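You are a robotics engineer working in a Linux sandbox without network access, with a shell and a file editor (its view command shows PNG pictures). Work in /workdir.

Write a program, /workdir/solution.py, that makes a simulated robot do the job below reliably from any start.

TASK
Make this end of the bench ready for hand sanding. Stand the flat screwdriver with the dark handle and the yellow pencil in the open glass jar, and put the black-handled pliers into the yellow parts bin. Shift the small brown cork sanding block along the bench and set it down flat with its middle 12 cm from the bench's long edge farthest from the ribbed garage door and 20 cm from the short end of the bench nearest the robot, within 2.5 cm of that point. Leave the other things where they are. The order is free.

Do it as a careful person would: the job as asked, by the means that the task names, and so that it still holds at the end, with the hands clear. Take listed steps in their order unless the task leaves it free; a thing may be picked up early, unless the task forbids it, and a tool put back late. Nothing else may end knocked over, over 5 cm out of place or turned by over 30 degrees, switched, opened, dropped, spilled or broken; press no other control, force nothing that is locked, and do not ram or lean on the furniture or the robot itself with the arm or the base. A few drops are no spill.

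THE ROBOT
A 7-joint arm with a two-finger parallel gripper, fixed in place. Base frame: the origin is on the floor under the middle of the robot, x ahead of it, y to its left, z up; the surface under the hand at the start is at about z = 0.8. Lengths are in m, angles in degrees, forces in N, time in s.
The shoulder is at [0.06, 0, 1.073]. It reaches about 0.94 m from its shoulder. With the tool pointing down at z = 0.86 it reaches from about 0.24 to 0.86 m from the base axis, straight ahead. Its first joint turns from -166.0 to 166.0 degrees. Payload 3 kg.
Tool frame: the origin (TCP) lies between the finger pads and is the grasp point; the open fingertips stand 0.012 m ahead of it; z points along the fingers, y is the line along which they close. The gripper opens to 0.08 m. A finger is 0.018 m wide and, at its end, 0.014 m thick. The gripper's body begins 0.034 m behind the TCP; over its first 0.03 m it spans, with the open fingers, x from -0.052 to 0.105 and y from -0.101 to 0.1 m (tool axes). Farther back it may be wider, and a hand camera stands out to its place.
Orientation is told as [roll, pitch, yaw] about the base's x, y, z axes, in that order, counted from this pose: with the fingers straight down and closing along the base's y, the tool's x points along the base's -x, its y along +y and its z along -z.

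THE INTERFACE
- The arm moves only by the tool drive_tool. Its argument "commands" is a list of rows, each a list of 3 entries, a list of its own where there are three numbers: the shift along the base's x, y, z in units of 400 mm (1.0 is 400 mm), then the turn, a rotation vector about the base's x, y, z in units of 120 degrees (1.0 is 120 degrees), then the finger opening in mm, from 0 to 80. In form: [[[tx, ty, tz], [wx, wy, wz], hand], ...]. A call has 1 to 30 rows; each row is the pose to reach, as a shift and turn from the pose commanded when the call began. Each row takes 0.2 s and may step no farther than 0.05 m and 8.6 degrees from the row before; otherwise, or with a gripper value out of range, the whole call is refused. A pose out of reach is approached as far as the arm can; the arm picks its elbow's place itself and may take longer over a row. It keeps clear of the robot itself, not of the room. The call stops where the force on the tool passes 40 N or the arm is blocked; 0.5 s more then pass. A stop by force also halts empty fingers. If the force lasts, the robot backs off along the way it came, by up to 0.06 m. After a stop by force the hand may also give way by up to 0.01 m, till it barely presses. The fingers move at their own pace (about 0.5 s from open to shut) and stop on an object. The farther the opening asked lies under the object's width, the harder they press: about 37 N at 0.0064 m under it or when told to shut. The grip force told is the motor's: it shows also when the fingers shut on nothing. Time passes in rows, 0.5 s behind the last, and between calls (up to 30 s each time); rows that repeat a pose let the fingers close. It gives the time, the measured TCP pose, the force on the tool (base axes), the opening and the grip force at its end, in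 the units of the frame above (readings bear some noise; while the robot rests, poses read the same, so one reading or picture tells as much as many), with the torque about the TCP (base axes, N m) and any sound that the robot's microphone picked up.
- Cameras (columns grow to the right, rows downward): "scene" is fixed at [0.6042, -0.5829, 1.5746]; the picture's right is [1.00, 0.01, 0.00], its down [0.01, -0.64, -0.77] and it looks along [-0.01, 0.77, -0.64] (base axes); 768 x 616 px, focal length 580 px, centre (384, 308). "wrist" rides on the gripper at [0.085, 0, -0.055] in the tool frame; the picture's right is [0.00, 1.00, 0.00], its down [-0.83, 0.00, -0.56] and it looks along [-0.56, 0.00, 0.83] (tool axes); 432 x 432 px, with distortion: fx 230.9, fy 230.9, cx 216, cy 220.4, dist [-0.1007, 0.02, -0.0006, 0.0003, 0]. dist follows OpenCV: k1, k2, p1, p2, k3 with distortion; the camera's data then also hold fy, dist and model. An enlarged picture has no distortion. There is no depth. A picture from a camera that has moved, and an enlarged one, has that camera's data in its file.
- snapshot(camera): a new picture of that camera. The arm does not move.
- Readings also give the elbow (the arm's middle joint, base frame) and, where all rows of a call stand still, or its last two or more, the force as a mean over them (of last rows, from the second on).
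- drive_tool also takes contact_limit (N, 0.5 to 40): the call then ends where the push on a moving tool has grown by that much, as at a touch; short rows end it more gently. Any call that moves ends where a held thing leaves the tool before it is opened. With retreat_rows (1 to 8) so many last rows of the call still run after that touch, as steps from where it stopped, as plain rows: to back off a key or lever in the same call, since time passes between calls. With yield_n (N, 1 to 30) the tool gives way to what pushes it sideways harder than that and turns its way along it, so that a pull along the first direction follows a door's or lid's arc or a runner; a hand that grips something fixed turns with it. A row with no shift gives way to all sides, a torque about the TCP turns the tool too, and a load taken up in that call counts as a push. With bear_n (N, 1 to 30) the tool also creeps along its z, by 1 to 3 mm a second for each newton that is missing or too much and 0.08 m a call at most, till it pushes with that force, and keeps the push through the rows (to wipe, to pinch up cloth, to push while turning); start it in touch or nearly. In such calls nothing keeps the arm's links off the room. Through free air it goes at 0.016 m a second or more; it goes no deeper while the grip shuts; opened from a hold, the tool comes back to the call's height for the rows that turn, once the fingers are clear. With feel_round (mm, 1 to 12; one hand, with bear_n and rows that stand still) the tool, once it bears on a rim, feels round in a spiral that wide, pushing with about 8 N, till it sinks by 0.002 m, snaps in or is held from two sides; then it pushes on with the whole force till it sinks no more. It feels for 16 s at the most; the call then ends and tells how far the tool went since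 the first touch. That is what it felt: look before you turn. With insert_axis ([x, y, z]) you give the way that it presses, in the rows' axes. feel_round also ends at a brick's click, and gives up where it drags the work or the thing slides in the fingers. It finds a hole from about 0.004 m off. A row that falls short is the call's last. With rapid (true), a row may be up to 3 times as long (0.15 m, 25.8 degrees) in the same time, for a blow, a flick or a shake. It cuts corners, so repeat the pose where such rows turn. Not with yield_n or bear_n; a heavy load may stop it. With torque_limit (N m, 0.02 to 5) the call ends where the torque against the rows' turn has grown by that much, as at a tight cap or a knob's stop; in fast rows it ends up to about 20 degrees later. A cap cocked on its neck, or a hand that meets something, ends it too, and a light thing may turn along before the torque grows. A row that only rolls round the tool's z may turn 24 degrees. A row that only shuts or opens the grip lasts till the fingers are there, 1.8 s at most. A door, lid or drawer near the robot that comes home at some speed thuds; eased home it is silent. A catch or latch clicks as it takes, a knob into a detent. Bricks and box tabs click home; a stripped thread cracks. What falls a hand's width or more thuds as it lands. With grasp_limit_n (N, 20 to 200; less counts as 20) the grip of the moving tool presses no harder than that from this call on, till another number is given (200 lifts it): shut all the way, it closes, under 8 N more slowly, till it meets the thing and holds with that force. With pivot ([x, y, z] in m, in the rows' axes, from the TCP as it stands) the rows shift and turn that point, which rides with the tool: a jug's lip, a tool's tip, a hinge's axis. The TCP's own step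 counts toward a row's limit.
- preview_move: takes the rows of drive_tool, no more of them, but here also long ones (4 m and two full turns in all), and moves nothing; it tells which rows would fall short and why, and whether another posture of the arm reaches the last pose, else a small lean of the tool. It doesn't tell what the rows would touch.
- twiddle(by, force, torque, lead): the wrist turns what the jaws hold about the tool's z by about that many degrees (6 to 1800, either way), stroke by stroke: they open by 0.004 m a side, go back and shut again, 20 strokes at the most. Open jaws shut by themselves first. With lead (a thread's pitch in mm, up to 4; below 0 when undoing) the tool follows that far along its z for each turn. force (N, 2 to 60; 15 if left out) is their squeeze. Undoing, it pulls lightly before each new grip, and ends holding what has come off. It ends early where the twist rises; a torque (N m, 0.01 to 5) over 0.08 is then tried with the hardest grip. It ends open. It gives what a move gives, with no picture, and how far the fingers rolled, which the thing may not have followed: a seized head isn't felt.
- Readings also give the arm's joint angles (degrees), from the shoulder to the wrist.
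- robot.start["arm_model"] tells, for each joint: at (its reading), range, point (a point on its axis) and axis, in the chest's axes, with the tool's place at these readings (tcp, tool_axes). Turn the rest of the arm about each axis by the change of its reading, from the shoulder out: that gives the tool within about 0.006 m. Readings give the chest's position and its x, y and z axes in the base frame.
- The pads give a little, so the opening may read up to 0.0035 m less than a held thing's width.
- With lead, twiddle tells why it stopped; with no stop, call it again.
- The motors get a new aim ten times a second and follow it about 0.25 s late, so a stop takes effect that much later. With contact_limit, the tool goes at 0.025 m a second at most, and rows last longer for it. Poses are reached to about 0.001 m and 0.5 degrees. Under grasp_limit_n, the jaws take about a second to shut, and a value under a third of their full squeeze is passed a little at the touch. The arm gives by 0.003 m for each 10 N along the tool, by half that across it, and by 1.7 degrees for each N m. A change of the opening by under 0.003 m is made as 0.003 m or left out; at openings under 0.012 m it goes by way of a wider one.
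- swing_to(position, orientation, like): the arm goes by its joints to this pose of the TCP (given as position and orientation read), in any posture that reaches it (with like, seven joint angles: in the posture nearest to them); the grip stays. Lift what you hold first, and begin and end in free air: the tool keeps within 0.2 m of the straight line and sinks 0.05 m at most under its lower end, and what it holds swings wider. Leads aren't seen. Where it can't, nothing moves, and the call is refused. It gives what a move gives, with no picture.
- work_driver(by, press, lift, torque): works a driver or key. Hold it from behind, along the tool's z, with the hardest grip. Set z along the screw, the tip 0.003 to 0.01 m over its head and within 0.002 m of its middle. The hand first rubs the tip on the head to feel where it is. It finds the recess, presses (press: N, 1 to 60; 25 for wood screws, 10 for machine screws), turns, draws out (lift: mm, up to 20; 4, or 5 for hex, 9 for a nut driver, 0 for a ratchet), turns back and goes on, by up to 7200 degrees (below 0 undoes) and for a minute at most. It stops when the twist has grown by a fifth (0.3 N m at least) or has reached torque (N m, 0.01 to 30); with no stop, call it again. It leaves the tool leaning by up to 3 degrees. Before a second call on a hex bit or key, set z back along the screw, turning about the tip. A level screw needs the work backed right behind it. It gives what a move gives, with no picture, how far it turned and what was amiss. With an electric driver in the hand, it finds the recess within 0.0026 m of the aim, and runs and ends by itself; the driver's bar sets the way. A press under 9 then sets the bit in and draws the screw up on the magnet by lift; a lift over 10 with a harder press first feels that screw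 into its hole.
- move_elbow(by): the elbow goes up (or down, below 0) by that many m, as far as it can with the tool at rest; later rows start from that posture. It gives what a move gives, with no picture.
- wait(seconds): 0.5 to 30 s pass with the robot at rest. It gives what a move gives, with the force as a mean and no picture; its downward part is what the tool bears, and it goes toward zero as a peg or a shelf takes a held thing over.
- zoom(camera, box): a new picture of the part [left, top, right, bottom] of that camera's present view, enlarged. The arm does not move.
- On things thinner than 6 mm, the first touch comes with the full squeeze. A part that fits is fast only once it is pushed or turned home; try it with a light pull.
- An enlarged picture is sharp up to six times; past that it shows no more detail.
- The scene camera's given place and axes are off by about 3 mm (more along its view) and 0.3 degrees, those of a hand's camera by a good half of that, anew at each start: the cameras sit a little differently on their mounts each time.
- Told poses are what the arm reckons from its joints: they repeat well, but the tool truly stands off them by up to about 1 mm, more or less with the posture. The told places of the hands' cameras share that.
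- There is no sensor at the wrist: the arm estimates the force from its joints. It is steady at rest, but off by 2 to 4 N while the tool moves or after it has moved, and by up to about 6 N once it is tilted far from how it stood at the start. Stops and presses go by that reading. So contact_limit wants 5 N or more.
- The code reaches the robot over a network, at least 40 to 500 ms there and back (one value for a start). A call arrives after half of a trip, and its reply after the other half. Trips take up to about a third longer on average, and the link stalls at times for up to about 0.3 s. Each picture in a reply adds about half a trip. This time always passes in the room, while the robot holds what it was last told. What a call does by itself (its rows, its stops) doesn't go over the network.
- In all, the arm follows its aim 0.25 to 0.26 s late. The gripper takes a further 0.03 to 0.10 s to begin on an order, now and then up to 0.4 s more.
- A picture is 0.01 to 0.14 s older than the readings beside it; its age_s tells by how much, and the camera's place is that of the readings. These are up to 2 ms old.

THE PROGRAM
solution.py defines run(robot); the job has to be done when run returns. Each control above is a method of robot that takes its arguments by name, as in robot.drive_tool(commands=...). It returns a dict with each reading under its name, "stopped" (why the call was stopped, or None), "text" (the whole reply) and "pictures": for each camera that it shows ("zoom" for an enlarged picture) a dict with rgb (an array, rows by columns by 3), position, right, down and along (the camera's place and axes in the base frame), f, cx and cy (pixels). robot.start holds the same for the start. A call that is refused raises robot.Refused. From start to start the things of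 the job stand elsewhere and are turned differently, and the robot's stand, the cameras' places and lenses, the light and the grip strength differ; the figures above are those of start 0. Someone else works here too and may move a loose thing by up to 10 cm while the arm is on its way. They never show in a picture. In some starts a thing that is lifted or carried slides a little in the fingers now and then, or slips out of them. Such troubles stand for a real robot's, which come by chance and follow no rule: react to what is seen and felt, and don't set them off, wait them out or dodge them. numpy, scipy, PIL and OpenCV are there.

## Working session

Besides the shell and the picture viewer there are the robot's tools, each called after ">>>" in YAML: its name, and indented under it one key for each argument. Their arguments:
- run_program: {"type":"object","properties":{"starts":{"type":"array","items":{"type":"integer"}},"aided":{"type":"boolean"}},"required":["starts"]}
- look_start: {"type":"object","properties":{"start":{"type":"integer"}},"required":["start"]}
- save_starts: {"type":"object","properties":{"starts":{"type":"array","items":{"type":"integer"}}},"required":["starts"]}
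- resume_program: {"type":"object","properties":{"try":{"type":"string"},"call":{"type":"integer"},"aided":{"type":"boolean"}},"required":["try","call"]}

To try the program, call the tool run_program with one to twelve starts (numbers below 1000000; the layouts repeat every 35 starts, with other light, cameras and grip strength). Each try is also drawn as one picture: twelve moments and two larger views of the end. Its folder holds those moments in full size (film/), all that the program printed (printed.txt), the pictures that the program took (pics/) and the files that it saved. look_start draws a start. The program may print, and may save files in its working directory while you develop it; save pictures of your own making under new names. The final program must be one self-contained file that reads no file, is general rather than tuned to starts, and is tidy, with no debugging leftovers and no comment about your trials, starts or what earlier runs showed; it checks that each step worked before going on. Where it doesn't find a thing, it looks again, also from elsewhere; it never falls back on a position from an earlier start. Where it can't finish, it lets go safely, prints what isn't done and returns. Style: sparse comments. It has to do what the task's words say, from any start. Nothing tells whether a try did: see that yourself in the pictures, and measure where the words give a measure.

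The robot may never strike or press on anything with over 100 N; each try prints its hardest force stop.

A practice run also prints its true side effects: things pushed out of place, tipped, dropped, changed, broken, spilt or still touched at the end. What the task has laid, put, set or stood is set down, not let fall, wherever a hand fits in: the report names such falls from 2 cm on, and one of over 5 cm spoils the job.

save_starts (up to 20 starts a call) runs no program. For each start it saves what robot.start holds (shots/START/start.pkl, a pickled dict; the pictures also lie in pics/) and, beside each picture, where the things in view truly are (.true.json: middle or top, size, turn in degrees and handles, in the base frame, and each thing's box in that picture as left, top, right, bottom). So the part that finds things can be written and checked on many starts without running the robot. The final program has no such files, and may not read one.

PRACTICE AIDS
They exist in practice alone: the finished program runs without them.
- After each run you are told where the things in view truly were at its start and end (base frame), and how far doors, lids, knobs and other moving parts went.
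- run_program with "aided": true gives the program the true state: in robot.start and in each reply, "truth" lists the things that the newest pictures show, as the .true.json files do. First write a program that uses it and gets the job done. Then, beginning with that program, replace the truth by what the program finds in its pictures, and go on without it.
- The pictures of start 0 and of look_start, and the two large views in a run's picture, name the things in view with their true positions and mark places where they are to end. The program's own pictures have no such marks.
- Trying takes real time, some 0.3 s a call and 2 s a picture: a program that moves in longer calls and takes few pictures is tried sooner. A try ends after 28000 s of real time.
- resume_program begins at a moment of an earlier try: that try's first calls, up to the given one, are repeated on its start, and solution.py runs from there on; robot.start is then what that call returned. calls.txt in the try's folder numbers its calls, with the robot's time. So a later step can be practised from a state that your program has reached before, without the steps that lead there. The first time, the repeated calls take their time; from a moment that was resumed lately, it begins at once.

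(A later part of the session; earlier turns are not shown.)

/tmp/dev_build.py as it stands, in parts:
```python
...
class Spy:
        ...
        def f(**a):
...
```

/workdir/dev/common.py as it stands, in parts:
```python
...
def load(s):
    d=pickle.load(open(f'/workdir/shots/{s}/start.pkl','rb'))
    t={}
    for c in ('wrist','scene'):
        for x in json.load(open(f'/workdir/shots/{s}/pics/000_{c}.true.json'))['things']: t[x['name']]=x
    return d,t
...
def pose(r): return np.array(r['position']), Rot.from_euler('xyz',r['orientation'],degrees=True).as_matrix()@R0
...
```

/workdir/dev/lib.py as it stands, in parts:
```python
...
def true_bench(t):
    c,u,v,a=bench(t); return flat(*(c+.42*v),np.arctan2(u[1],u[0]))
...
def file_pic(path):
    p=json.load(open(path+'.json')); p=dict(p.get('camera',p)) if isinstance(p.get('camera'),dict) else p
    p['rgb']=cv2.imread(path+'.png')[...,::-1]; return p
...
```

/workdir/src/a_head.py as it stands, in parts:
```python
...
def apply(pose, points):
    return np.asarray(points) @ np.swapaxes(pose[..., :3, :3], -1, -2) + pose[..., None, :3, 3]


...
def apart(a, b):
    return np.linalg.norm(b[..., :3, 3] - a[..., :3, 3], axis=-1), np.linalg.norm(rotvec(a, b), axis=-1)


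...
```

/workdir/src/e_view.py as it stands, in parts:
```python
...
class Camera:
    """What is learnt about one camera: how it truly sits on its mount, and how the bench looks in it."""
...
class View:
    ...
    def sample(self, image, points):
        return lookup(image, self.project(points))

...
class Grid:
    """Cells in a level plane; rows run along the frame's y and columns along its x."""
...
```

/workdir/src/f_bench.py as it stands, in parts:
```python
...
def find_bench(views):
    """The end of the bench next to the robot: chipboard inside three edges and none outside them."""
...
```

```bash
cd /workdir; cat src/d_plan.py
```

```text
# ---------------------------------------------------------------- planning

TOOLS = {tool.name: tool for tool in (PENCIL, SCREWDRIVER, PLIERS)}
CONTAINERS = {"pencil": "jar", "screwdriver": "jar", "pliers": "bin"}
HELD_WIDTHS = {"pencil": (0.003, 0.011), "screwdriver": (0.018, 0.036), "pliers": (0.018, 0.062),
               "block": (0.054, 0.074)}
OPEN_TO_TAKE = {"pencil": 0.026, "screwdriver": 0.05, "pliers": 0.076, "block": 0.08}
OPEN_TO_LEAVE = {"pencil": 0.014, "screwdriver": 0.046, "pliers": 0.066, "block": 0.08}
TRAVEL_HEIGHT = 0.18
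PIVOT = np.radians(7)


def body_points(name, grow=0.0):
    if name in TOOLS:
        return TOOLS[name].points(grow)
    x, y = BLOCK_LENGTH / 2 + grow, BLOCK_WIDTH / 2 + grow
    return tapered_box([(0, -x, x, -y, y), (BLOCK_HEIGHT, -x, x, -y, y)], 0.01)


def resting(name):
    return TOOLS[name].resting if name in TOOLS else np.eye(4)


def half_length(name):
    return TOOLS[name].reach if name in TOOLS else BLOCK_LENGTH / 2


def loaded_hand(name, hold):
    return np.vstack([hand_points(OPEN_TO_LEAVE[name]), apply(np.linalg.inv(hold), body_points(name))])


def holds(name, stations, tilts, skews=(0,), offsets=(0,)):
    """Tool poses in the frame of a lying thing, for pads at the stations and fingers leaning by the tilts."""
    station, tilt, skew, offset, flip = combos(stations, np.radians(tilts), np.radians(skews), offsets, (0, np.pi))
    corner = 0.0085 * np.cos(tilt) + 0.009 * np.abs(np.sin(tilt))
    middle = {"pencil": 0, "screwdriver": 0.012, "pliers": 0, "block": 0.015}[name]
    pads = shift(station, offset, np.maximum(middle, corner + 0.001))
    poses = pads @ turn("z", skew) @ turn("y", -tilt) @ turn("z", flip) @ frame(TOOL_DOWN, PAD_Z * UP)
    return np.linalg.inv(resting(name)) @ poses


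# Holds by one end reach down into a container; holds near the middle carry a thing from place to place.
END_HOLDS = {
    "pencil": np.vstack([holds("pencil", [-0.059], [0, 20, 32, 45]), holds("pencil", [0.048], [-32, -45])]),
    "screwdriver": holds("screwdriver", [-0.075], [-15, 0, 15, 30, 42]),
    "pliers": holds("pliers", [-0.066], [0, 15, 30, 42]),
}
LEVEL_HOLDS = {
    "pencil": holds("pencil", [0, -0.03, 0.03, -0.055, 0.05], [0, -20, 20, -40, 40], [0, -20, 20]),
    "screwdriver": holds("screwdriver", [-0.045, -0.08, -0.012], [0, -20, 20, -40, 40], [0, -15, 15]),
    "pliers": np.vstack([holds("pliers", [-0.015, -0.04, -0.07], [0, -20, 20, -40, 40], [0, -10, 10]),
                         holds("pliers", [0.05], [0, -20, 20, -40, 40], [0, -15, 15], [0, -0.017, 0.017])]),
    "block": holds("block", [0, -0.022, 0.022, -0.042, 0.042], [0, -15, 15, -30, 30, -43, 43], [0, -9, 9, -16, 16]),
}


def pads_of(hold):
    return hold[:3, 3] + PAD_Z * hold[:3, 2]


def tilt_of(hold):
    return np.arctan2(hold[0, 2], -hold[2, 2])


def swung(hold, angle):
    """The hold after the thing has turned between the pads; a positive angle lowers its working end."""
    return shift(*pads_of(hold)) @ turn("y", -angle) @ shift(*-pads_of(hold)) @ hold


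def aligned(hold):
    """The hold after a tool has lined itself up between the closing pads."""
    x, y, z = pads_of(hold)
    return shift(x, 0, z) @ turn("z", np.arctan(hold[0, 1] / hold[1, 1])) @ shift(-x, -y, -z) @ hold


def easing(places, hold, tip, steeper, pivot):
    """Tool poses that set a thing's tip down and then lower the rest of it round the tip, to places @ hold.

    On the way the thing's slope lessens by steeper, and it turns between the pads by pivot."""
    lead = np.sign(tip) * PIVOT
    share = np.linspace(1, 0, 7).reshape((-1,) + (1,) * (places.ndim - 2))
    poses = places @ shift(tip) @ turn("y", share * (steeper + lead)) @ shift(-tip)
    return shift(z=0.008 * share ** 4) @ poses @ swung(hold, share * (pivot + lead))


def jar_places(name, hold):
    """Poses of a tool standing on the jar's floor, and how far its middle would sink from each."""
    bearing, lean, foot = combos(np.radians(np.arange(0, 360, 12)), np.radians([-21, -16, -8, 0, 6, 12, 17, 21]),
                                 span(-0.024, 0.024, 0.006))
    end = -np.sign(hold[0, 3])
    poses = (turn("z", bearing) @ shift(foot, 0, JAR_FLOOR + 0.001) @ turn("y", np.pi / 2 - lean)
             @ turn("z", (end < 0) * np.pi) @ shift(-end * TOOLS[name].reach))
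    return poses, 0.075 * (np.cos(lean) - np.cos(0.55)) + 0.05 * np.abs(foot)


def bin_places():
    """Poses of the pliers with the nose on the bin's floor, their slopes, and how far their middle would sink."""
    bearing, slope, x, y, roll = combos(np.radians(np.arange(0, 360, 15)),
                                        np.radians([27, 30, 33, 37, 42, 48, 55, 62, 70]),
                                        span(-0.08, 0.08, 0.02), span(-0.04, 0.04, 0.02),
                                        np.radians([-32, -16, 0, 16, 32]))
    noses = shift(x, y, BIN_FLOOR + 0.003) @ turn("z", bearing)
    poses = noses @ turn("y", slope) @ turn("x", roll) @ shift(-PLIERS.reach)
    handles = np.abs(apply(noses, [(-0.16, 0, 0)])[:, 0, :2]) + 0.02
    leaning = np.clip((handles - [BIN_LENGTH / 2, BIN_WIDTH / 2]).max(1), 0, 0.08)
    return poses, slope, poses[:, 2, 3] + 0.05 * np.hypot(*poses[:, :2, 3].T) + 0.015 * np.abs(roll) + 0.3 * leaning


def cheapest(cost, extra):
    """The least of cost + extra(indices), and its index; extra is worked out only while it can matter."""
    best, order = (np.inf, None), np.argsort(cost)
    for batch in np.split(order, np.arange(200, len(order), 200))[:15]:
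        if not len(batch) or cost[batch[0]] >= best[0] - 0.2:
            break
        total = cost[batch] + extra(batch)
        best = least(best, (total.min(), batch[np.argmin(total)]))
    return best


def least(*plans):
    return min(plans, key=lambda plan: plan[0])


class Planner:
    """Chooses holds and tool poses. Costs are in centimetres of fall, or what is judged as bad as that."""

    def __init__(self, kinematics):
        self.kinematics = kinematics
        self.bench = None
        self.things = {}
        self.standing = {}
        self.clutter = Terrain()
        self.failures = []
        self.margin = 0.011

    def terrain(self, without=None, close=None):
        """Everything but one thing, with a margin; a narrow one round the thing that is being worked on."""
        terrain = Terrain()
        for name, pose in self.things.items():
            side, top = (0.004, 0.004) if name == close else (self.margin, 0.7 * self.margin)
            if name == without:
                continue
            if name in TOOLS:
                terrain.add_tool(pose, TOOLS[name], 0.4 * side, 0.4 * top)
            elif name == "block":
                terrain.add_boxes(pose, BLOCK_BOXES, 0.4 * side, 0.4 * top)
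            elif name == "jar":
                terrain.add_ring(pose, 0, JAR_RADIUS, JAR_FLOOR)
                terrain.add_ring(pose, JAR_MOUTH - side, JAR_RADIUS + self.margin, JAR_HEIGHT + top)
            else:
                terrain.add_boxes(pose, BIN_BOXES if name == "bin" else SANDER_BOXES, side, top)
        if "screwdriver" in self.standing:
            terrain.add_tool(self.things["jar"] @ self.standing["screwdriver"], SCREWDRIVER, self.margin, 0.01)
        return terrain

    def canopy(self):
        """The level above which the hand may travel."""
        canopy = Terrain(TRAVEL_HEIGHT)
        if "sander" in self.things:
            canopy.add_boxes(self.things["sander"], SANDER_BOXES, 0.04, 0.03)
        if "screwdriver" in self.standing:
            canopy.add_ring(self.things["jar"], 0, 0.13, 2 * SCREWDRIVER.reach + 0.025)
        return canopy

    def mark_clutter(self, grid, bare):
        """Treat whatever is neither bare bench nor a known thing as a low obstacle."""
        known = self.terrain()
        near = ndimage.binary_dilation(known.heights[known.cells(grid.points)] > BENCH_Z + 0.001, iterations=14)
        blobs = ndimage.binary_dilation(ndimage.binary_opening(~bare & ~near, iterations=4), iterations=12) & ~near
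        self.clutter = Terrain()
        self.clutter.heights[self.clutter.cells(grid.points[blobs])] = BENCH_Z + 0.035
        self.clutter.heights = ndimage.maximum_filter(self.clutter.heights, 3)

    def on_bench(self, points, margin):
        local = apply(np.linalg.inv(self.bench), points)
        return (local[..., 0] > margin) & (np.abs(local[..., 1]) < BENCH_WIDTH / 2 - margin)

    def fits(self, terrain, poses, points):
        """Which of the tool poses are within reach and clear of everything."""
        free = (self.kinematics.stretch(poses) < FULL_STRETCH) & (poses[:, 2, 2] < -0.1)
        for some in (points[::9], points):
            free[free] = terrain.gap(poses[free], some) > 0
        return free

    def posture(self, terrain, poses, points):
        """Cost of the arm's posture at the poses, and on the way up from them to travel height."""
        q, cost = self.kinematics.solve(poses)
        cost[terrain.clearance(self.kinematics.links(q)) < 0.012] = np.inf
        from_column = np.linalg.norm(apply(poses, HAND_BODY[::5])[..., :2] - self.kinematics.shoulder[:2], axis=-1)
        cost += np.where(from_column.min(1) < 0.14, np.inf, 20 * np.maximum(0, 0.2 - from_column.min(1)))
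        good = np.isfinite(cost)
        if good.any():
            lift = np.maximum(0, -self.canopy().gap(poses[good], points))
            top = self.kinematics.raised(poses[good], lift)
            drawn = np.linalg.norm((top - poses[good])[:, :2, 3], axis=1)
            way = self.kinematics.raised(poses[good][drawn > 0], span(0.15, 1, 0.15)[:, None] * lift[drawn > 0])
            drawn[drawn > 0] += np.where(terrain.gap(way, points).reshape(len(way), -1).min(0) < 0, np.inf, 0)
            cost[good] = np.maximum(cost[good], self.kinematics.solve(top, q[good])[1]) + 10 * drawn
        for failure in self.failures:
            distance, angle = apart(failure, poses)
            cost += 2.5 * ((distance < 0.03) & (angle < 0.25))
        return cost

    def reaching(self, name, poses, terrain):
        """Cost of bringing the open hand down to each of the poses."""
        cost = np.full(len(poses), np.inf)
        points = hand_points(OPEN_TO_TAKE[name])
        free = self.fits(terrain, poses, points)
        if free.any():
            cluttered = self.clutter.gap(poses[free], HAND_BODY) < 0
            cost[free] = self.posture(terrain, poses[free], points) + 1.5 * cluttered
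        return cost

    def taking(self, name, options):
        return self.reaching(name, self.things[name] @ options, self.terrain(close=name))

    def into_jar(self, name, hold):
        """Cost and way of standing a tool in the jar: tip through the middle of the mouth, then as deep as can be."""
        terrain = self.terrain(name, "jar")
        poses, settle = jar_places(name, hold)
        poses, cost = self.things["jar"] @ poses, 100 * settle
        if name == "screwdriver" and "pencil" in self.standing:
            pencil = apply(self.things["jar"] @ self.standing["pencil"], body_points("pencil"))
            handle = apply(poses, [(-0.02, 0, 0)])[:, 0]
            cost += 60 * np.maximum(0, 0.035 - np.linalg.norm((handle - pencil[pencil[:, 2].argmax()])[:, :2], axis=1))
        tools = shift(z=-0.004) @ poses @ hold
        gap = np.maximum(0, -terrain.gap(tools, hand_points(OPEN_TO_LEAVE[name])))
        tools = shift(z=gap) @ tools
        tips = tools @ np.linalg.inv(hold) @ shift(-np.sign(hold[0, 3]) * TOOLS[name].reach)
        entries = shift(*(self.things["jar"] @ shift(z=JAR_HEIGHT - 0.01) - tips)[:, :3, 3].T) @ tools
        ways = np.array([entries, shift(z=0.03) @ tools, tools])
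        fits = (gap < 0.045) & (self.kinematics.stretch(ways).max(0) < FULL_STRETCH) & (tools[:, 2, 2] < -0.1)
        fits[fits] = terrain.gap(shift(z=0.012) @ poses[fits], body_points(name, 0.003)) > 0
        cost, k = cheapest(np.where(fits, cost + 150 * gap, np.inf), lambda some: np.maximum(
            self.posture(terrain, entries[some], loaded_hand(name, hold)),
            self.posture(terrain, tools[some], hand_points(OPEN_TO_LEAVE[name]))))
        return cost, None if k is None else ways[:, k]

    def into_bin(self, hold, hang, may_sag):
        """Cost and last stretch of the way that lays the pliers in the bin; they sag at slopes under hang."""
        terrain, hand = self.terrain("pliers", "bin"), hand_points(OPEN_TO_LEAVE["pliers"])
        body = body_points("pliers", 0.003)[::3]
        places, slopes, settle = bin_places()
        places = self.things["bin"] @ places
        steeper = np.maximum(PIVOT, hang - slopes)
        best = (np.inf, None)
        sags, pivots = ([0, 20, 40] if may_sag else [0], [7, 22, 37, 55]) if hang else ([0], [7])
        for sag, pivot in zip(*np.radians(combos(sags, pivots))):
            first, last = swung(hold, sag), swung(hold, sag - pivot)
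            cost = 100 * settle + sag + 0.3 * pivot
            k = np.flatnonzero((cost < best[0]) & ((sag == 0) | (steeper > PIVOT)))
            k = k[self.fits(terrain, places[k] @ last, hand)]
            k = k[terrain.gap(shift(z=0.012) @ places[k], body) > 0]
            ways = easing(places[k], last, PLIERS.reach, steeper[k], pivot)
            fits = terrain.gap(shift(z=0.004) @ ways[0] @ np.linalg.inv(first), body) > 0
            for poses in ways[:-1:2]:
                fits[fits] = self.fits(terrain, poses[fits], hand)
            total, at = cheapest(np.where(fits, cost[k], np.inf), lambda some: np.maximum(
                self.posture(terrain, ways[0, some], loaded_hand("pliers", first)),
                self.posture(terrain, ways[-1, some], hand)))
            if total < best[0]:
                best = (total, ways[:, at])
        return best

    def putting(self, name, hold, hang=0.0, may_sag=False):
        return self.into_bin(hold, hang, may_sag) if name == "pliers" else self.into_jar(name, hold)

    def free_places(self, name, around):
        """Poses on the bench, round the given points, at which the thing could lie, and the cost of each."""
        x, y, angle = combos(span(-0.12, 0.12, 0.04), span(-0.12, 0.12, 0.04), np.radians(np.arange(0, 360, 20)))
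        poses = np.vstack([flat(point[0] + x, point[1] + y, angle) for point in around])
        near, far = (body_points(name, grow)[::3] * [1, 1, 0] + 0.0015 * UP for grow in (0.012, 0.035))
        terrain = self.terrain(name)
        poses = poses[self.on_bench(apply(poses, near), 0.025).all(1) & (terrain.gap(poses, near) > 0)]
        cost = 4 * (self.clutter.gap(poses, near) < 0) + (terrain.gap(poses, far) < 0)
        return poses @ resting(name), cost + 3 * np.linalg.norm(poses[:, :3, 3] - around[0], axis=1)

    def carrying(self, name, places, place_cost):
        """Moving a thing level to one of the places: cost, hold and place."""
        options, terrain = LEVEL_HOLDS[name], self.terrain(name)
        skew, tilt, station, offset = np.abs(options[:, (0, 0, 0, 1), (1, 2, 3, 3)]).T
        take_cost = self.taking(name, options) + 6 * skew + 0.5 * tilt + 15 * station + 80 * offset
        best = (np.inf, None, None)
        for k in np.argsort(take_cost):
            if not len(places) or take_cost[k] + np.min(place_cost) >= best[0] - 0.05:
                break
            hold = aligned(options[k]) if name in TOOLS else options[k]
            total = take_cost[k] + place_cost + self.reaching(name, places @ hold, terrain)
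            best = least(best, (total.min(), options[k], places[np.argmin(total)]))
        return best

    def laying(self, name, level, sag, places, cost):
        """The last stretch of the way that lays a thing, sagged or not, on the bench; it ends a little too low."""
        terrain, hand = self.terrain(), hand_points(OPEN_TO_TAKE[name])
        if abs(sag) > PIVOT:
            ways = easing(places, level, np.sign(sag) * half_length(name), sag, sag)
        else:
            ways = shift(z=[[0.02], [0]]) @ places @ level
        fits = terrain.gap(shift(z=0.005) @ places, body_points(name)) > 0
        for poses in ways:
            fits[fits] = self.fits(terrain, shift(z=0.003) @ poses[fits], hand)
        total, k = cheapest(np.where(fits, cost, np.inf), lambda some: np.maximum(
            self.posture(terrain, ways[0, some], hand), self.posture(terrain, ways[-1, some], hand)))
        if k is None or np.isinf(total):
            raise Trouble(f"found no room to set the {name} down")
        return np.vstack([ways[:, k], shift(z=[-0.008]) @ ways[-1, k]])

    def for_tool(self, name, spare, may_move):
        """The hold to take a tool by, and the places to lay it first if it cannot go straight in."""
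        options = END_HOLDS[name]
        put = np.array([self.putting(name, hold)[0] for hold in options])
        direct = put + self.taking(name, options)
        plan = (direct.min(), options[np.argmin(direct)], None)
        if may_move and direct.min() > put.min() + 3:
            places, cost = self.free_places(name, [spare, self.things[name][:3, 3]])
            terrain = self.terrain(name)
            cost += np.min([put[k] + self.reaching(name, places @ options[k], terrain) for k in np.argsort(put)[:4]], 0)
            few = np.argsort(cost)[:200]
            total, hold, _ = self.carrying(name, places[few], cost[few] + 1.5)
            plan = least(plan, (total, hold, (places[few], cost[few])))
        if np.isinf(plan[0]):
            raise Trouble(f"found no way to bring the {name} into the {CONTAINERS[name]}")
        return plan[1:]

    def for_block(self, goal):
        """The hold to take the block by, and its poses at the goal; it had best lie along the bench."""
        angle = np.radians(np.arange(0, 360, 15))
        places = flat(*goal[:2], heading(self.bench) + angle)
        free = self.terrain("block").gap(shift(z=0.001) @ places, body_points("block")) > 0
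        places, cost = places[free], 0.3 * np.abs(np.sin(angle[free]))
        total, hold, _ = self.carrying("block", places, cost)
        if np.isinf(total):
            raise Trouble("found no way to bring the block to its place")
        return hold, (places, cost)

    def viewpoint(self, spot, roll):
        """A tool pose from which the wrist camera looks down on a spot."""
        lean, spin, distance = combos(np.radians(span(-20, 50, 10)), roll + np.radians(span(-40, 40, 20)), (0.42, 0.48))
        poses = (shift(*spot) @ turn("z", self.kinematics.bearing(spot)) @ turn("y", -lean) @ turn("z", spin)
                 @ shift(z=distance) @ turn("y", np.radians(15)) @ frame(TOOL_DOWN, 0) @ shift(*-CAMERA[:3, 3]))
        cost = self.kinematics.solve(poses)[1] + 3 * lean ** 2 + 0.5 * (spin - roll) ** 2
        cost += 20 * np.maximum(0, 0.3 - np.linalg.norm(poses[:, :2, 3] - self.kinematics.shoulder[:2], axis=1))
        cost[apply(poses, HAND_BODY)[..., 2].min(1) < BENCH_Z + 0.26] = np.inf
        return poses[np.argmin(cost)] if np.isfinite(cost.min()) else None

    def route(self, start, joints, goal, points):
        """Poses up from the start and across, at travel height, to above the goal."""
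        canopy = self.canopy()

        def lifted(poses, seeds):
            for _ in range(2):
                poses = self.kinematics.raised(poses, np.maximum(0, -canopy.gap(poses, points)))
            q, cost = self.kinematics.solve(poses, seeds)
            low_links = np.maximum(0, -0.015 - canopy.clearance(self.kinematics.links(q)))
            return self.kinematics.raised(poses, low_links), q, cost

        ends, q, _ = lifted(np.array([start, goal]), np.vstack([joints, self.kinematics.solve(goal[None])[0]]))
        t = np.linspace(0, 1, int(np.abs(q[1] - q[0]).max() / 0.12 + apart(*ends)[0] / 0.08) + 2)[:, None]
        seeds = q[0] + t * (q[1] - q[0])
        by_joints = self.kinematics.forward(seeds)[0]
        by_joints[[0, -1]] = ends
        straight = by_joints.copy()
        straight[:, :3, 3] = ends[0, :3, 3] + t * (ends[1, :3, 3] - ends[0, :3, 3])
        offset = straight[:, :2, 3] - self.kinematics.shoulder[:2]
        radius = np.linalg.norm(offset, axis=1, keepdims=True)
        straight[:, :2, 3] += unit(offset) * np.maximum(0, min(radius[0, 0], radius[-1, 0], 0.38) - radius)
        path, _, cost = lifted(straight, seeds)
        if np.isinf(cost[1:-1]).any():
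            path = lifted(by_joints, seeds)[0]
        heights = path[:, 2, 3]
        path[1:-1] = self.kinematics.raised(path, ndimage.maximum_filter1d(heights, 3) - heights)[1:-1]
        return path, q[1]
```

```bash
cd /workdir; cat dev/lib.py dev/t_ds.py; ls runs/030_start135; ls runs/030_start135/pics | head -30; ls runs/030_start135/pics | wc -l; cat runs/030_start135/printed.txt | head; ls runs | wc -l
```

```text
import glob,os
from common import *
for f in sorted(glob.glob('/workdir/src/[a-y]_*.py')): exec(compile(open(f).read(),f,'exec'))
def truth_things(t,bench_=None):
    th={}
    def F(k,dy=0): return flat(*t[k]['centre'][:2],np.radians(t[k]['yaw']+dy))
    if 'pencil' in t: th['pencil']=F('pencil',-90)@PENCIL.resting
    if 'flat screwdriver' in t: th['screwdriver']=F('flat screwdriver')@SCREWDRIVER.resting
    if 'pliers' in t: th['pliers']=F('pliers')@shift(0,0.007)@PLIERS.resting
    if 'sanding block' in t: th['block']=F('sanding block')
    if 'brush jar' in t: th['jar']=F('brush jar')
    if 'parts bin' in t: th['bin']=F('parts bin',-90)
    if 'sheet sander' in t: th['sander']=F('sheet sander')
    elif bench_ is not None:
        c,u,v,a=bench_; th['sander']=flat(*(c+.1095*u+.3247*v),np.radians(a+142))
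    return th
def true_bench(t):
    c,u,v,a=bench(t); return flat(*(c+.42*v),np.arctan2(u[1],u[0]))
def survey_dirs(): return sorted(glob.glob('/workdir/runs/00[89]_start*'),key=lambda d:int(d.split('start')[1]))
def load_views(L,K,cams):
    views=[]
    for l in L:
        v=View(l['pic'],cams[l['cam']]); sol=[apply(l['pose'],p) for p in fingers(l['opening'])+[PALM]]
        if l['cam']=='scene': sol+=K.solids(l['q'])+[apply(l['pose'],p) for p in FITTINGS]
        v.hide(sol); views.append(v)
    return views
def load_survey(d):
    D=pickle.load(open(d+'/survey.pkl','rb')); K=Kinematics(D['start']); cams={'scene':Camera(1),'wrist':Camera(.6)}
    s=int(d.split('start')[1]); t=load(s%35)[1]
    return s,load_views(D['log'],K,cams),t,cams
def load_cal(d):
    s,V,t,cams=load_survey(d); b,cs=pickle.load(open(d+'/cal.pkl','rb'))
    for c,(e,col) in zip(cams.values(),cs): c.error,c.bench_colour=e,np.float32(col)
    return s,V,t,b
def overlay(v,name,pose,size=280,cue=None,draw=True):
    eye=apply(np.linalg.inv(pose),v.pose[None,:3,3])[0]
    P=[v.project(apply(pose,sum(p.edges(eye,1e-5)).reshape(-1,3)/2)) for p in PARTS[name]]
    A=np.vstack(P)
    if not np.isfinite(A).all(): return None
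    c=(A.min(0)+A.max(0))/2; h=(A.max(0)-A.min(0)).max()*.62
    if (c<0).any() or (c>v.size).any(): return None
    k=size/2/h; M=np.array([[k,0,size/2-k*(c[0]-.5)],[0,k,size/2-k*(c[1]-.5)]])
    src=(255*np.clip(v.rgb/200,0,1)**.7).astype(np.uint8) if cue is None else np.dstack([np.nan_to_num(v.cue(cue)*255).clip(0,255).astype(np.uint8)]*3)
    im=cv2.warpAffine(src,M,(size,size),flags=cv2.INTER_LINEAR)
    for p,col in zip(P,[(0,255,255),(255,0,255),(0,255,0)]):
        if draw:
            for x in (p-c)*k+size/2: cv2.circle(im,(int(round(x[0])),int(round(x[1]))),1,col,-1)
    return im
def load_run(r,s):
    D=pickle.load(open(glob.glob(f'/workdir/runs/{r}_start{s}')[0]+'/pics.pkl','rb')); K=Kinematics(D['start']); cams={'scene':Camera(1),'wrist':Camera(.6)}
    for k,(e,c) in D['cams'].items(): cams[k].error,cams[k].bench_colour=e,np.float32(c)
    for x in D['pics']: x['pic']['rgb']=cv2.imdecode(x['pic']['rgb'],1)
    D['K']=K; D['cameras']=cams; D['by']={x['n']:x for x in D['pics']}
    return D
def run_views(D,ns): return load_views([D['by'][n] for n in ns],D['K'],D['cameras'])
def draw(v,things,h=420,cue=None):
    im=(255*np.clip(v.rgb/220,0,1)**.7).astype(np.uint8) if cue is None else np.dstack([np.nan_to_num(v.cue(cue)*200+40).clip(0,255).astype(np.uint8)]*3)
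    k=h/im.shape[0]; im=cv2.resize(im,None,fx=k,fy=k,interpolation=cv2.INTER_AREA); m=cv2.resize(np.isnan(v.light).astype(np.uint8),im.shape[1::-1],interpolation=cv2.INTER_NEAREST)
    cv2.drawContours(im,cv2.findContours(m,cv2.RETR_LIST,cv2.CHAIN_APPROX_NONE)[0],-1,(255,0,0),1)
    for n,p in things.items():
        for part in PARTS[n.split()[0]]:
            P=v.project(sum(part.edges(p[None],v.pose[:3,3],1e-5)).reshape(-1,3)/2)*k
            for x in P[np.isfinite(P).all(1)].clip(-9,5000): cv2.circle(im,(int(x[0]),int(x[1])),0,(0,255,255) if ' ' not in n else (255,0,255),-1)
    return im
def file_pic(path):
    p=json.load(open(path+'.json')); p=dict(p.get('camera',p)) if isinstance(p.get('camera'),dict) else p
    p['rgb']=cv2.imread(path+'.png')[...,::-1]; return p
def first_tours(part=None):
    """(tag, views of the start and first tour, true bench)"""
    jobs=[('s',d) for d in survey_dirs()]+[('r',d) for d in sorted(glob.glob('/workdir/runs/01[1-9]_start*')+glob.glob('/workdir/runs/0[2-9]*_start*')) if os.path.exists(d+'/pics.pkl')]
    for kind,d in (jobs if part is None else jobs[part::2]):
        s=int(d.split('start')[1]); tb=true_bench(load(s%35)[1])
        if kind=='s': V=load_survey(d)[1]
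        else:
            D=load_run(d.split('/')[-1][:3],s); P=[x for x in D['pics'] if not x['things']]
            if not P: continue
            cams={'scene':Camera(1),'wrist':Camera(.6)}
            if P[0]['cam']!='scene': P=[dict(P[0],cam='scene',pic=file_pic(d+'/pics/000_scene'))]+P
            V=load_views(P[:10],D['K'],cams)
        yield d.split('/')[-1].replace('_start',':'),V,tb
from lib import *
import sys
o=[]
for d in survey_dirs():
    s,V,t,b=load_cal(d); th=truth_things(t,bench(t))
    o.append(f"{s}:"+"/".join(f"{Finder('bin',[v],th).dark_share(th['bin']):.3f}" for v in V if v.distortion is not None and Finder('bin',[v],th).dark_share(th['bin'])>0.002)+f" j{Finder('pencil',V[-4:],th).in_jar(th['jar'])[1]:.2f},{Finder('screwdriver',V[-4:],{}).in_jar(th['jar'])[1]:.2f}")
print(' | '.join(o))
for r,s in [('010',30)]+[('011',k) for k in (35,39,41,44,51,66)]:
    D=load_run(r,s); o=[]
    for x in D['pics']:
        if x['cam']!='wrist' or 'bin' not in x['things'] or (x['held'] and x['held'][0]=='pliers'): continue
        tr=x['truth']; inb=np.linalg.norm(np.subtract(tr['pliers']['centre'],tr['parts bin']['centre'])[:2])<.1
        sh=Finder('bin',run_views(D,[x['n']]),x['things']).dark_share(x['things']['bin'])
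        if sh>0.002: o.append(f"{x['n']}{'IN' if inb else '-'}{sh:.3f}")
    print(s,' '.join(o))
calls.txt
film
film.png
pics
printed.txt
solution.py
000_scene.json
000_scene.png
000_wrist.json
000_wrist.png
001_scene.json
001_scene.png
002_wrist.json
002_wrist.png
004_wrist.json
004_wrist.png
005_zoom.json
005_zoom.png
008_wrist.json
008_wrist.png
009_zoom.json
009_zoom.png
012_wrist.json
012_wrist.png
013_zoom.json
013_zoom.png
016_wrist.json
016_wrist.png
017_zoom.json
017_zoom.png
019_wrist.json
019_wrist.png
020_zoom.json
020_zoom.png
023_wrist.json
023_wrist.png
1206
pencil: could not make out the garage door
pencil: could not make out the garage door
pliers: could not make out the garage door
pliers: could not make out the garage door
screwdriver: could not make out the garage door
screwdriver: could not make out the garage door
pencil: could not make out the garage door
pencil: could not make out the garage door
pliers: could not make out the garage door
pliers: could not make out the garage door
123
```

```bash
cd /workdir/dev; cat > t_door.py <<'EOF'
from lib import *
import sys
d='/workdir/runs/030_start135/pics/'
names=sorted(f[:-4] for f in os.listdir(d) if f.endswith('.png'))[2:2+2+24]
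print(names)
cams={'scene':Camera(1),'wrist':Camera(.6)}
V=[View(file_pic(d+n),cams['wrist' if 'wrist' in n else 'scene']) for n in names]
tb=true_bench(load(135%35)[1]); print(tb)
b=find_bench(V[:10]); print(b, apart(b,tb))
print('cams in bench frame', [np.round(apply(np.linalg.inv(tb),[v.pose[:3,3]])[0],2).tolist() for v in V[:10:2]+V[1:2]])
print('robot',apply(np.linalg.inv(tb),[(0,0,0)]))
g=Grid(tb,(-1.0,1.8),(-1.6,1.6),0.008)
ims=[]
for v in V[:10]:
    im=np.nan_to_num(v.sample(v.rgb.astype(np.float32),g.points)); im=(255*np.clip(im/200,0,1)**.6).astype(np.uint8)[::-1]
    ims.append(im)
cv2.imwrite('/workdir/v.png',np.vstack([np.hstack(ims[:5]),np.hstack(ims[5:])])[...,::-1])
EOF
python3 t_door.py; cat common.py
```

```text
['001_scene', '002_wrist', '004_wrist', '005_zoom', '008_wrist', '009_zoom', '012_wrist', '013_zoom', '016_wrist', '017_zoom', '019_wrist', '020_zoom', '023_wrist', '025_zoom', '027_wrist', '029_zoom', '031_wrist', '032_zoom', '035_wrist', '036_zoom', '039_wrist', '040_zoom', '042_wrist', '044_zoom', '046_wrist', '048_zoom']
[[ 1.0000000e+00 -1.2246468e-16  0.0000000e+00  2.2030000e-01]
 [ 1.2246468e-16  1.0000000e+00  0.0000000e+00 -2.0300000e-02]
 [ 0.0000000e+00  0.0000000e+00  1.0000000e+00  8.0000000e-01]
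 [ 0.0000000e+00  0.0000000e+00  0.0000000e+00  1.0000000e+00]]
[[ 1.    0.    0.    0.22]
 [ 0.    1.    0.   -0.02]
 [ 0.    0.    1.    0.8 ]
 [ 0.    0.    0.    1.  ]] (np.float64(0.0004242640687118229), np.float64(1.2246467991473532e-16))
cams in bench frame [[0.51, -0.47, 0.95], [0.17, 0.2, 0.48], [0.43, 0.18, 0.41], [0.5, -0.18, 0.42], [0.17, -0.18, 0.48], [0.06, 0.27, 0.49]]
robot [[-0.2203  0.0203 -0.8   ]]
import pickle, json, numpy as np, cv2
def load(s):
    d=pickle.load(open(f'/workdir/shots/{s}/start.pkl','rb'))
    t={}
    for c in ('wrist','scene'):
        for x in json.load(open(f'/workdir/shots/{s}/pics/000_{c}.true.json'))['things']: t[x['name']]=x
    return d,t
def save(name,rgb): cv2.imwrite(name,np.ascontiguousarray(rgb[...,::-1]))
def grid(ims,n):
    h=max(i.shape[0] for i in ims); w=max(i.shape[1] for i in ims)
    rows=(len(ims)+n-1)//n
    o=np.zeros((rows*h,n*w,3),np.uint8)
    for k,i in enumerate(ims):
        if i.ndim==2: i=np.dstack([i]*3)
        o[k//n*h:k//n*h+i.shape[0],k%n*w:k%n*w+i.shape[1]]=i
    return o
def bench(t):
    """true corner (near short end / edge far from door), u along the bench away from the end, v toward the door"""
    a=np.radians(t['flat screwdriver']['yaw']-327); a=np.round(a/np.radians(15))*np.radians(15)
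    u=-np.array([np.cos(a),np.sin(a)]); v=np.array([-np.sin(a),np.cos(a)])
    c=np.array(t['pencil']['centre'][:2])-0.3887*u-0.2887*v
    return c,u,v,np.degrees(a)
from scipy.spatial.transform import Rotation as Rot
R0=np.diag([-1.,1,-1])
def pose(r): return np.array(r['position']), Rot.from_euler('xyz',r['orientation'],degrees=True).as_matrix()@R0
def proj(pic,P):
    d=np.asarray(P)-pic['position']; z=d@pic['along']; x=(d@pic['right'])/z; y=(d@pic['down'])/z
    if 'dist' in pic:
        k1,k2,p1,p2,k3=pic['dist']; r2=x*x+y*y; g=1+k1*r2+k2*r2*r2
        x,y=x*g+2*p1*x*y+p2*(r2+2*x*x), y*g+p1*(r2+2*y*y)+2*p2*x*y
    return np.stack([pic['cx']+pic['f']*x, pic['cy']+pic['f']*y],-1)
def plane(pic,o,ea,eb,ra,rb,res,step=0.01,gain=1.0):
    A=np.arange(ra[0],ra[1],res); B=np.arange(rb[0],rb[1],res)
    P=o+A[None,:,None]*ea+B[:,None,None]*eb
    uv=(proj(pic,P)-.5).astype(np.float32)
    im=cv2.remap(pic['rgb'],uv[...,0],uv[...,1],cv2.INTER_LINEAR)
    im=(255*np.clip(im/255*gain,0,1)**0.7).astype(np.uint8)
    if step:
        ov=im.copy()
        for a in np.arange(np.ceil(ra[0]/step)*step,ra[1],step):
            x=int(round((a-ra[0])/res)); cv2.line(ov,(x,0),(x,len(B)),(0,255,255) if abs(a)<1e-6 else (0,160,255),1); cv2.putText(im,f'{a*1000:.0f}',(x,10),0,.33,(255,255,255))
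        for b in np.arange(np.ceil(rb[0]/step)*step,rb[1],step):
            y=int(round((b-rb[0])/res)); cv2.line(ov,(0,y),(len(A),y),(0,255,255) if abs(b)<1e-6 else (0,160,255),1); cv2.putText(im,f'{b*1000:.0f}',(0,y),0,.33,(255,255,255))
        im=cv2.addWeighted(im,.7,ov,.3,0)
    return im
```

View /workdir/v.png

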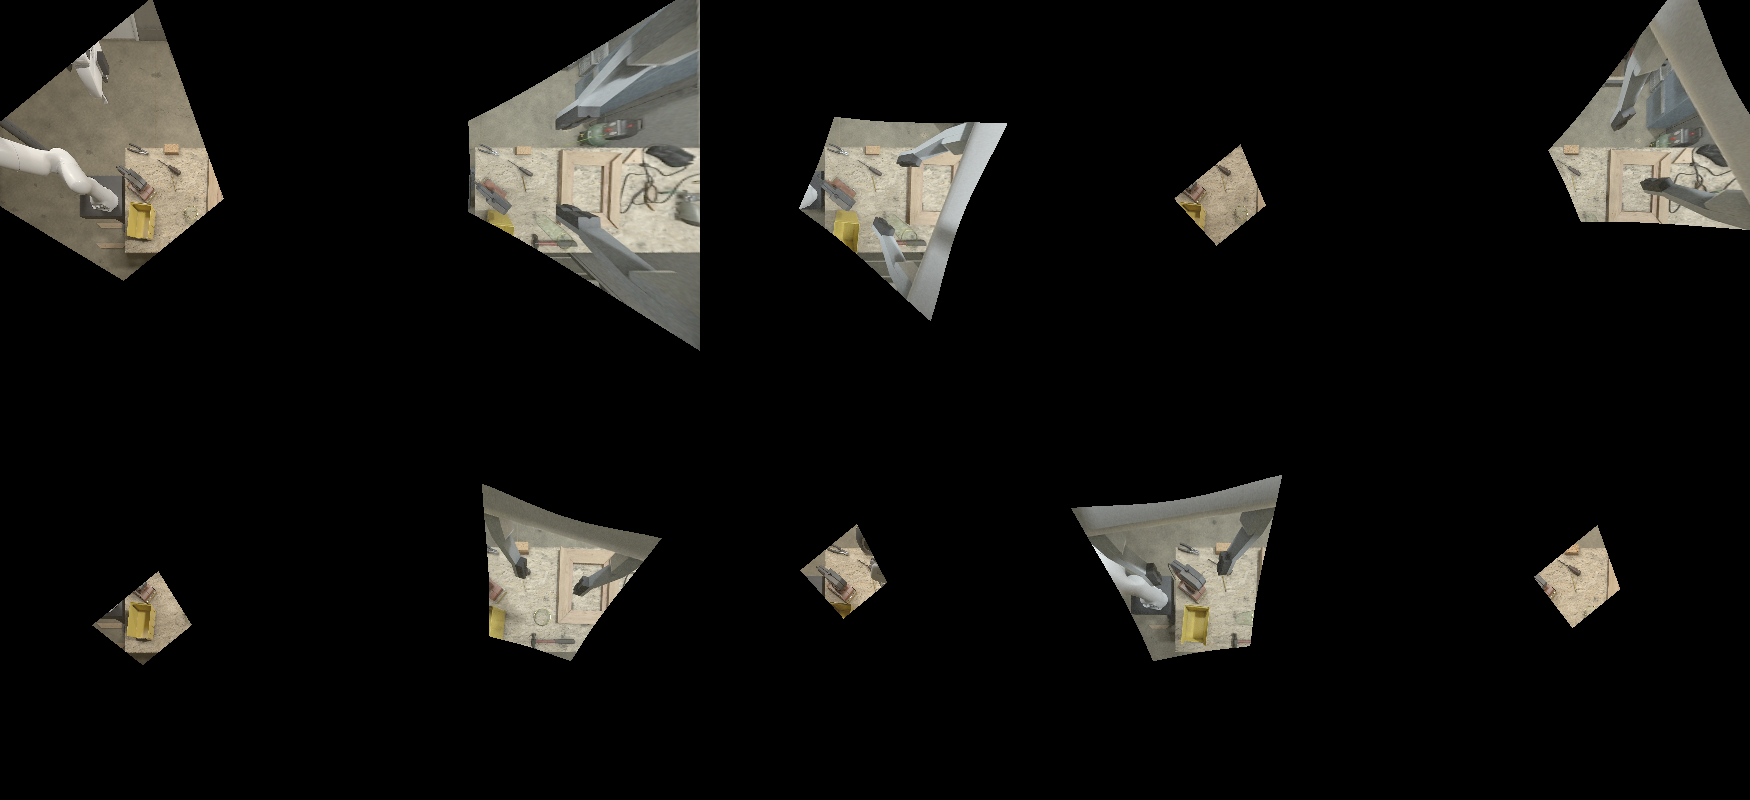

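>>> look_start:
  start: 135

```text
time: 0.0
position: [0.3621, 0.2467, 1.2352]
orientation: [-0.2, 0.0, -0.2]
wrist_force: [0.0, 0.0, 0.0]
ft_torque: [0.0, 0.0, 0.0]
opening: 0.0799
grasp_force: 0.1
joint angles: [33.6, -30.1, 4.3, 124.1, 2.0, 86.0, 37.3]
elbow: [-0.0162, -0.043, 1.388]
chest position: [0.0001, 0.0002, 1.0729]
chest axes: [[1.0, -0.0004, 0.0], [0.0004, 1.0, 0.0], [0.0, 0.0, 1.0]]
pictures: runs/031_start135/pics/000_scene.png, runs/031_start135/pics/000_wrist.png
```

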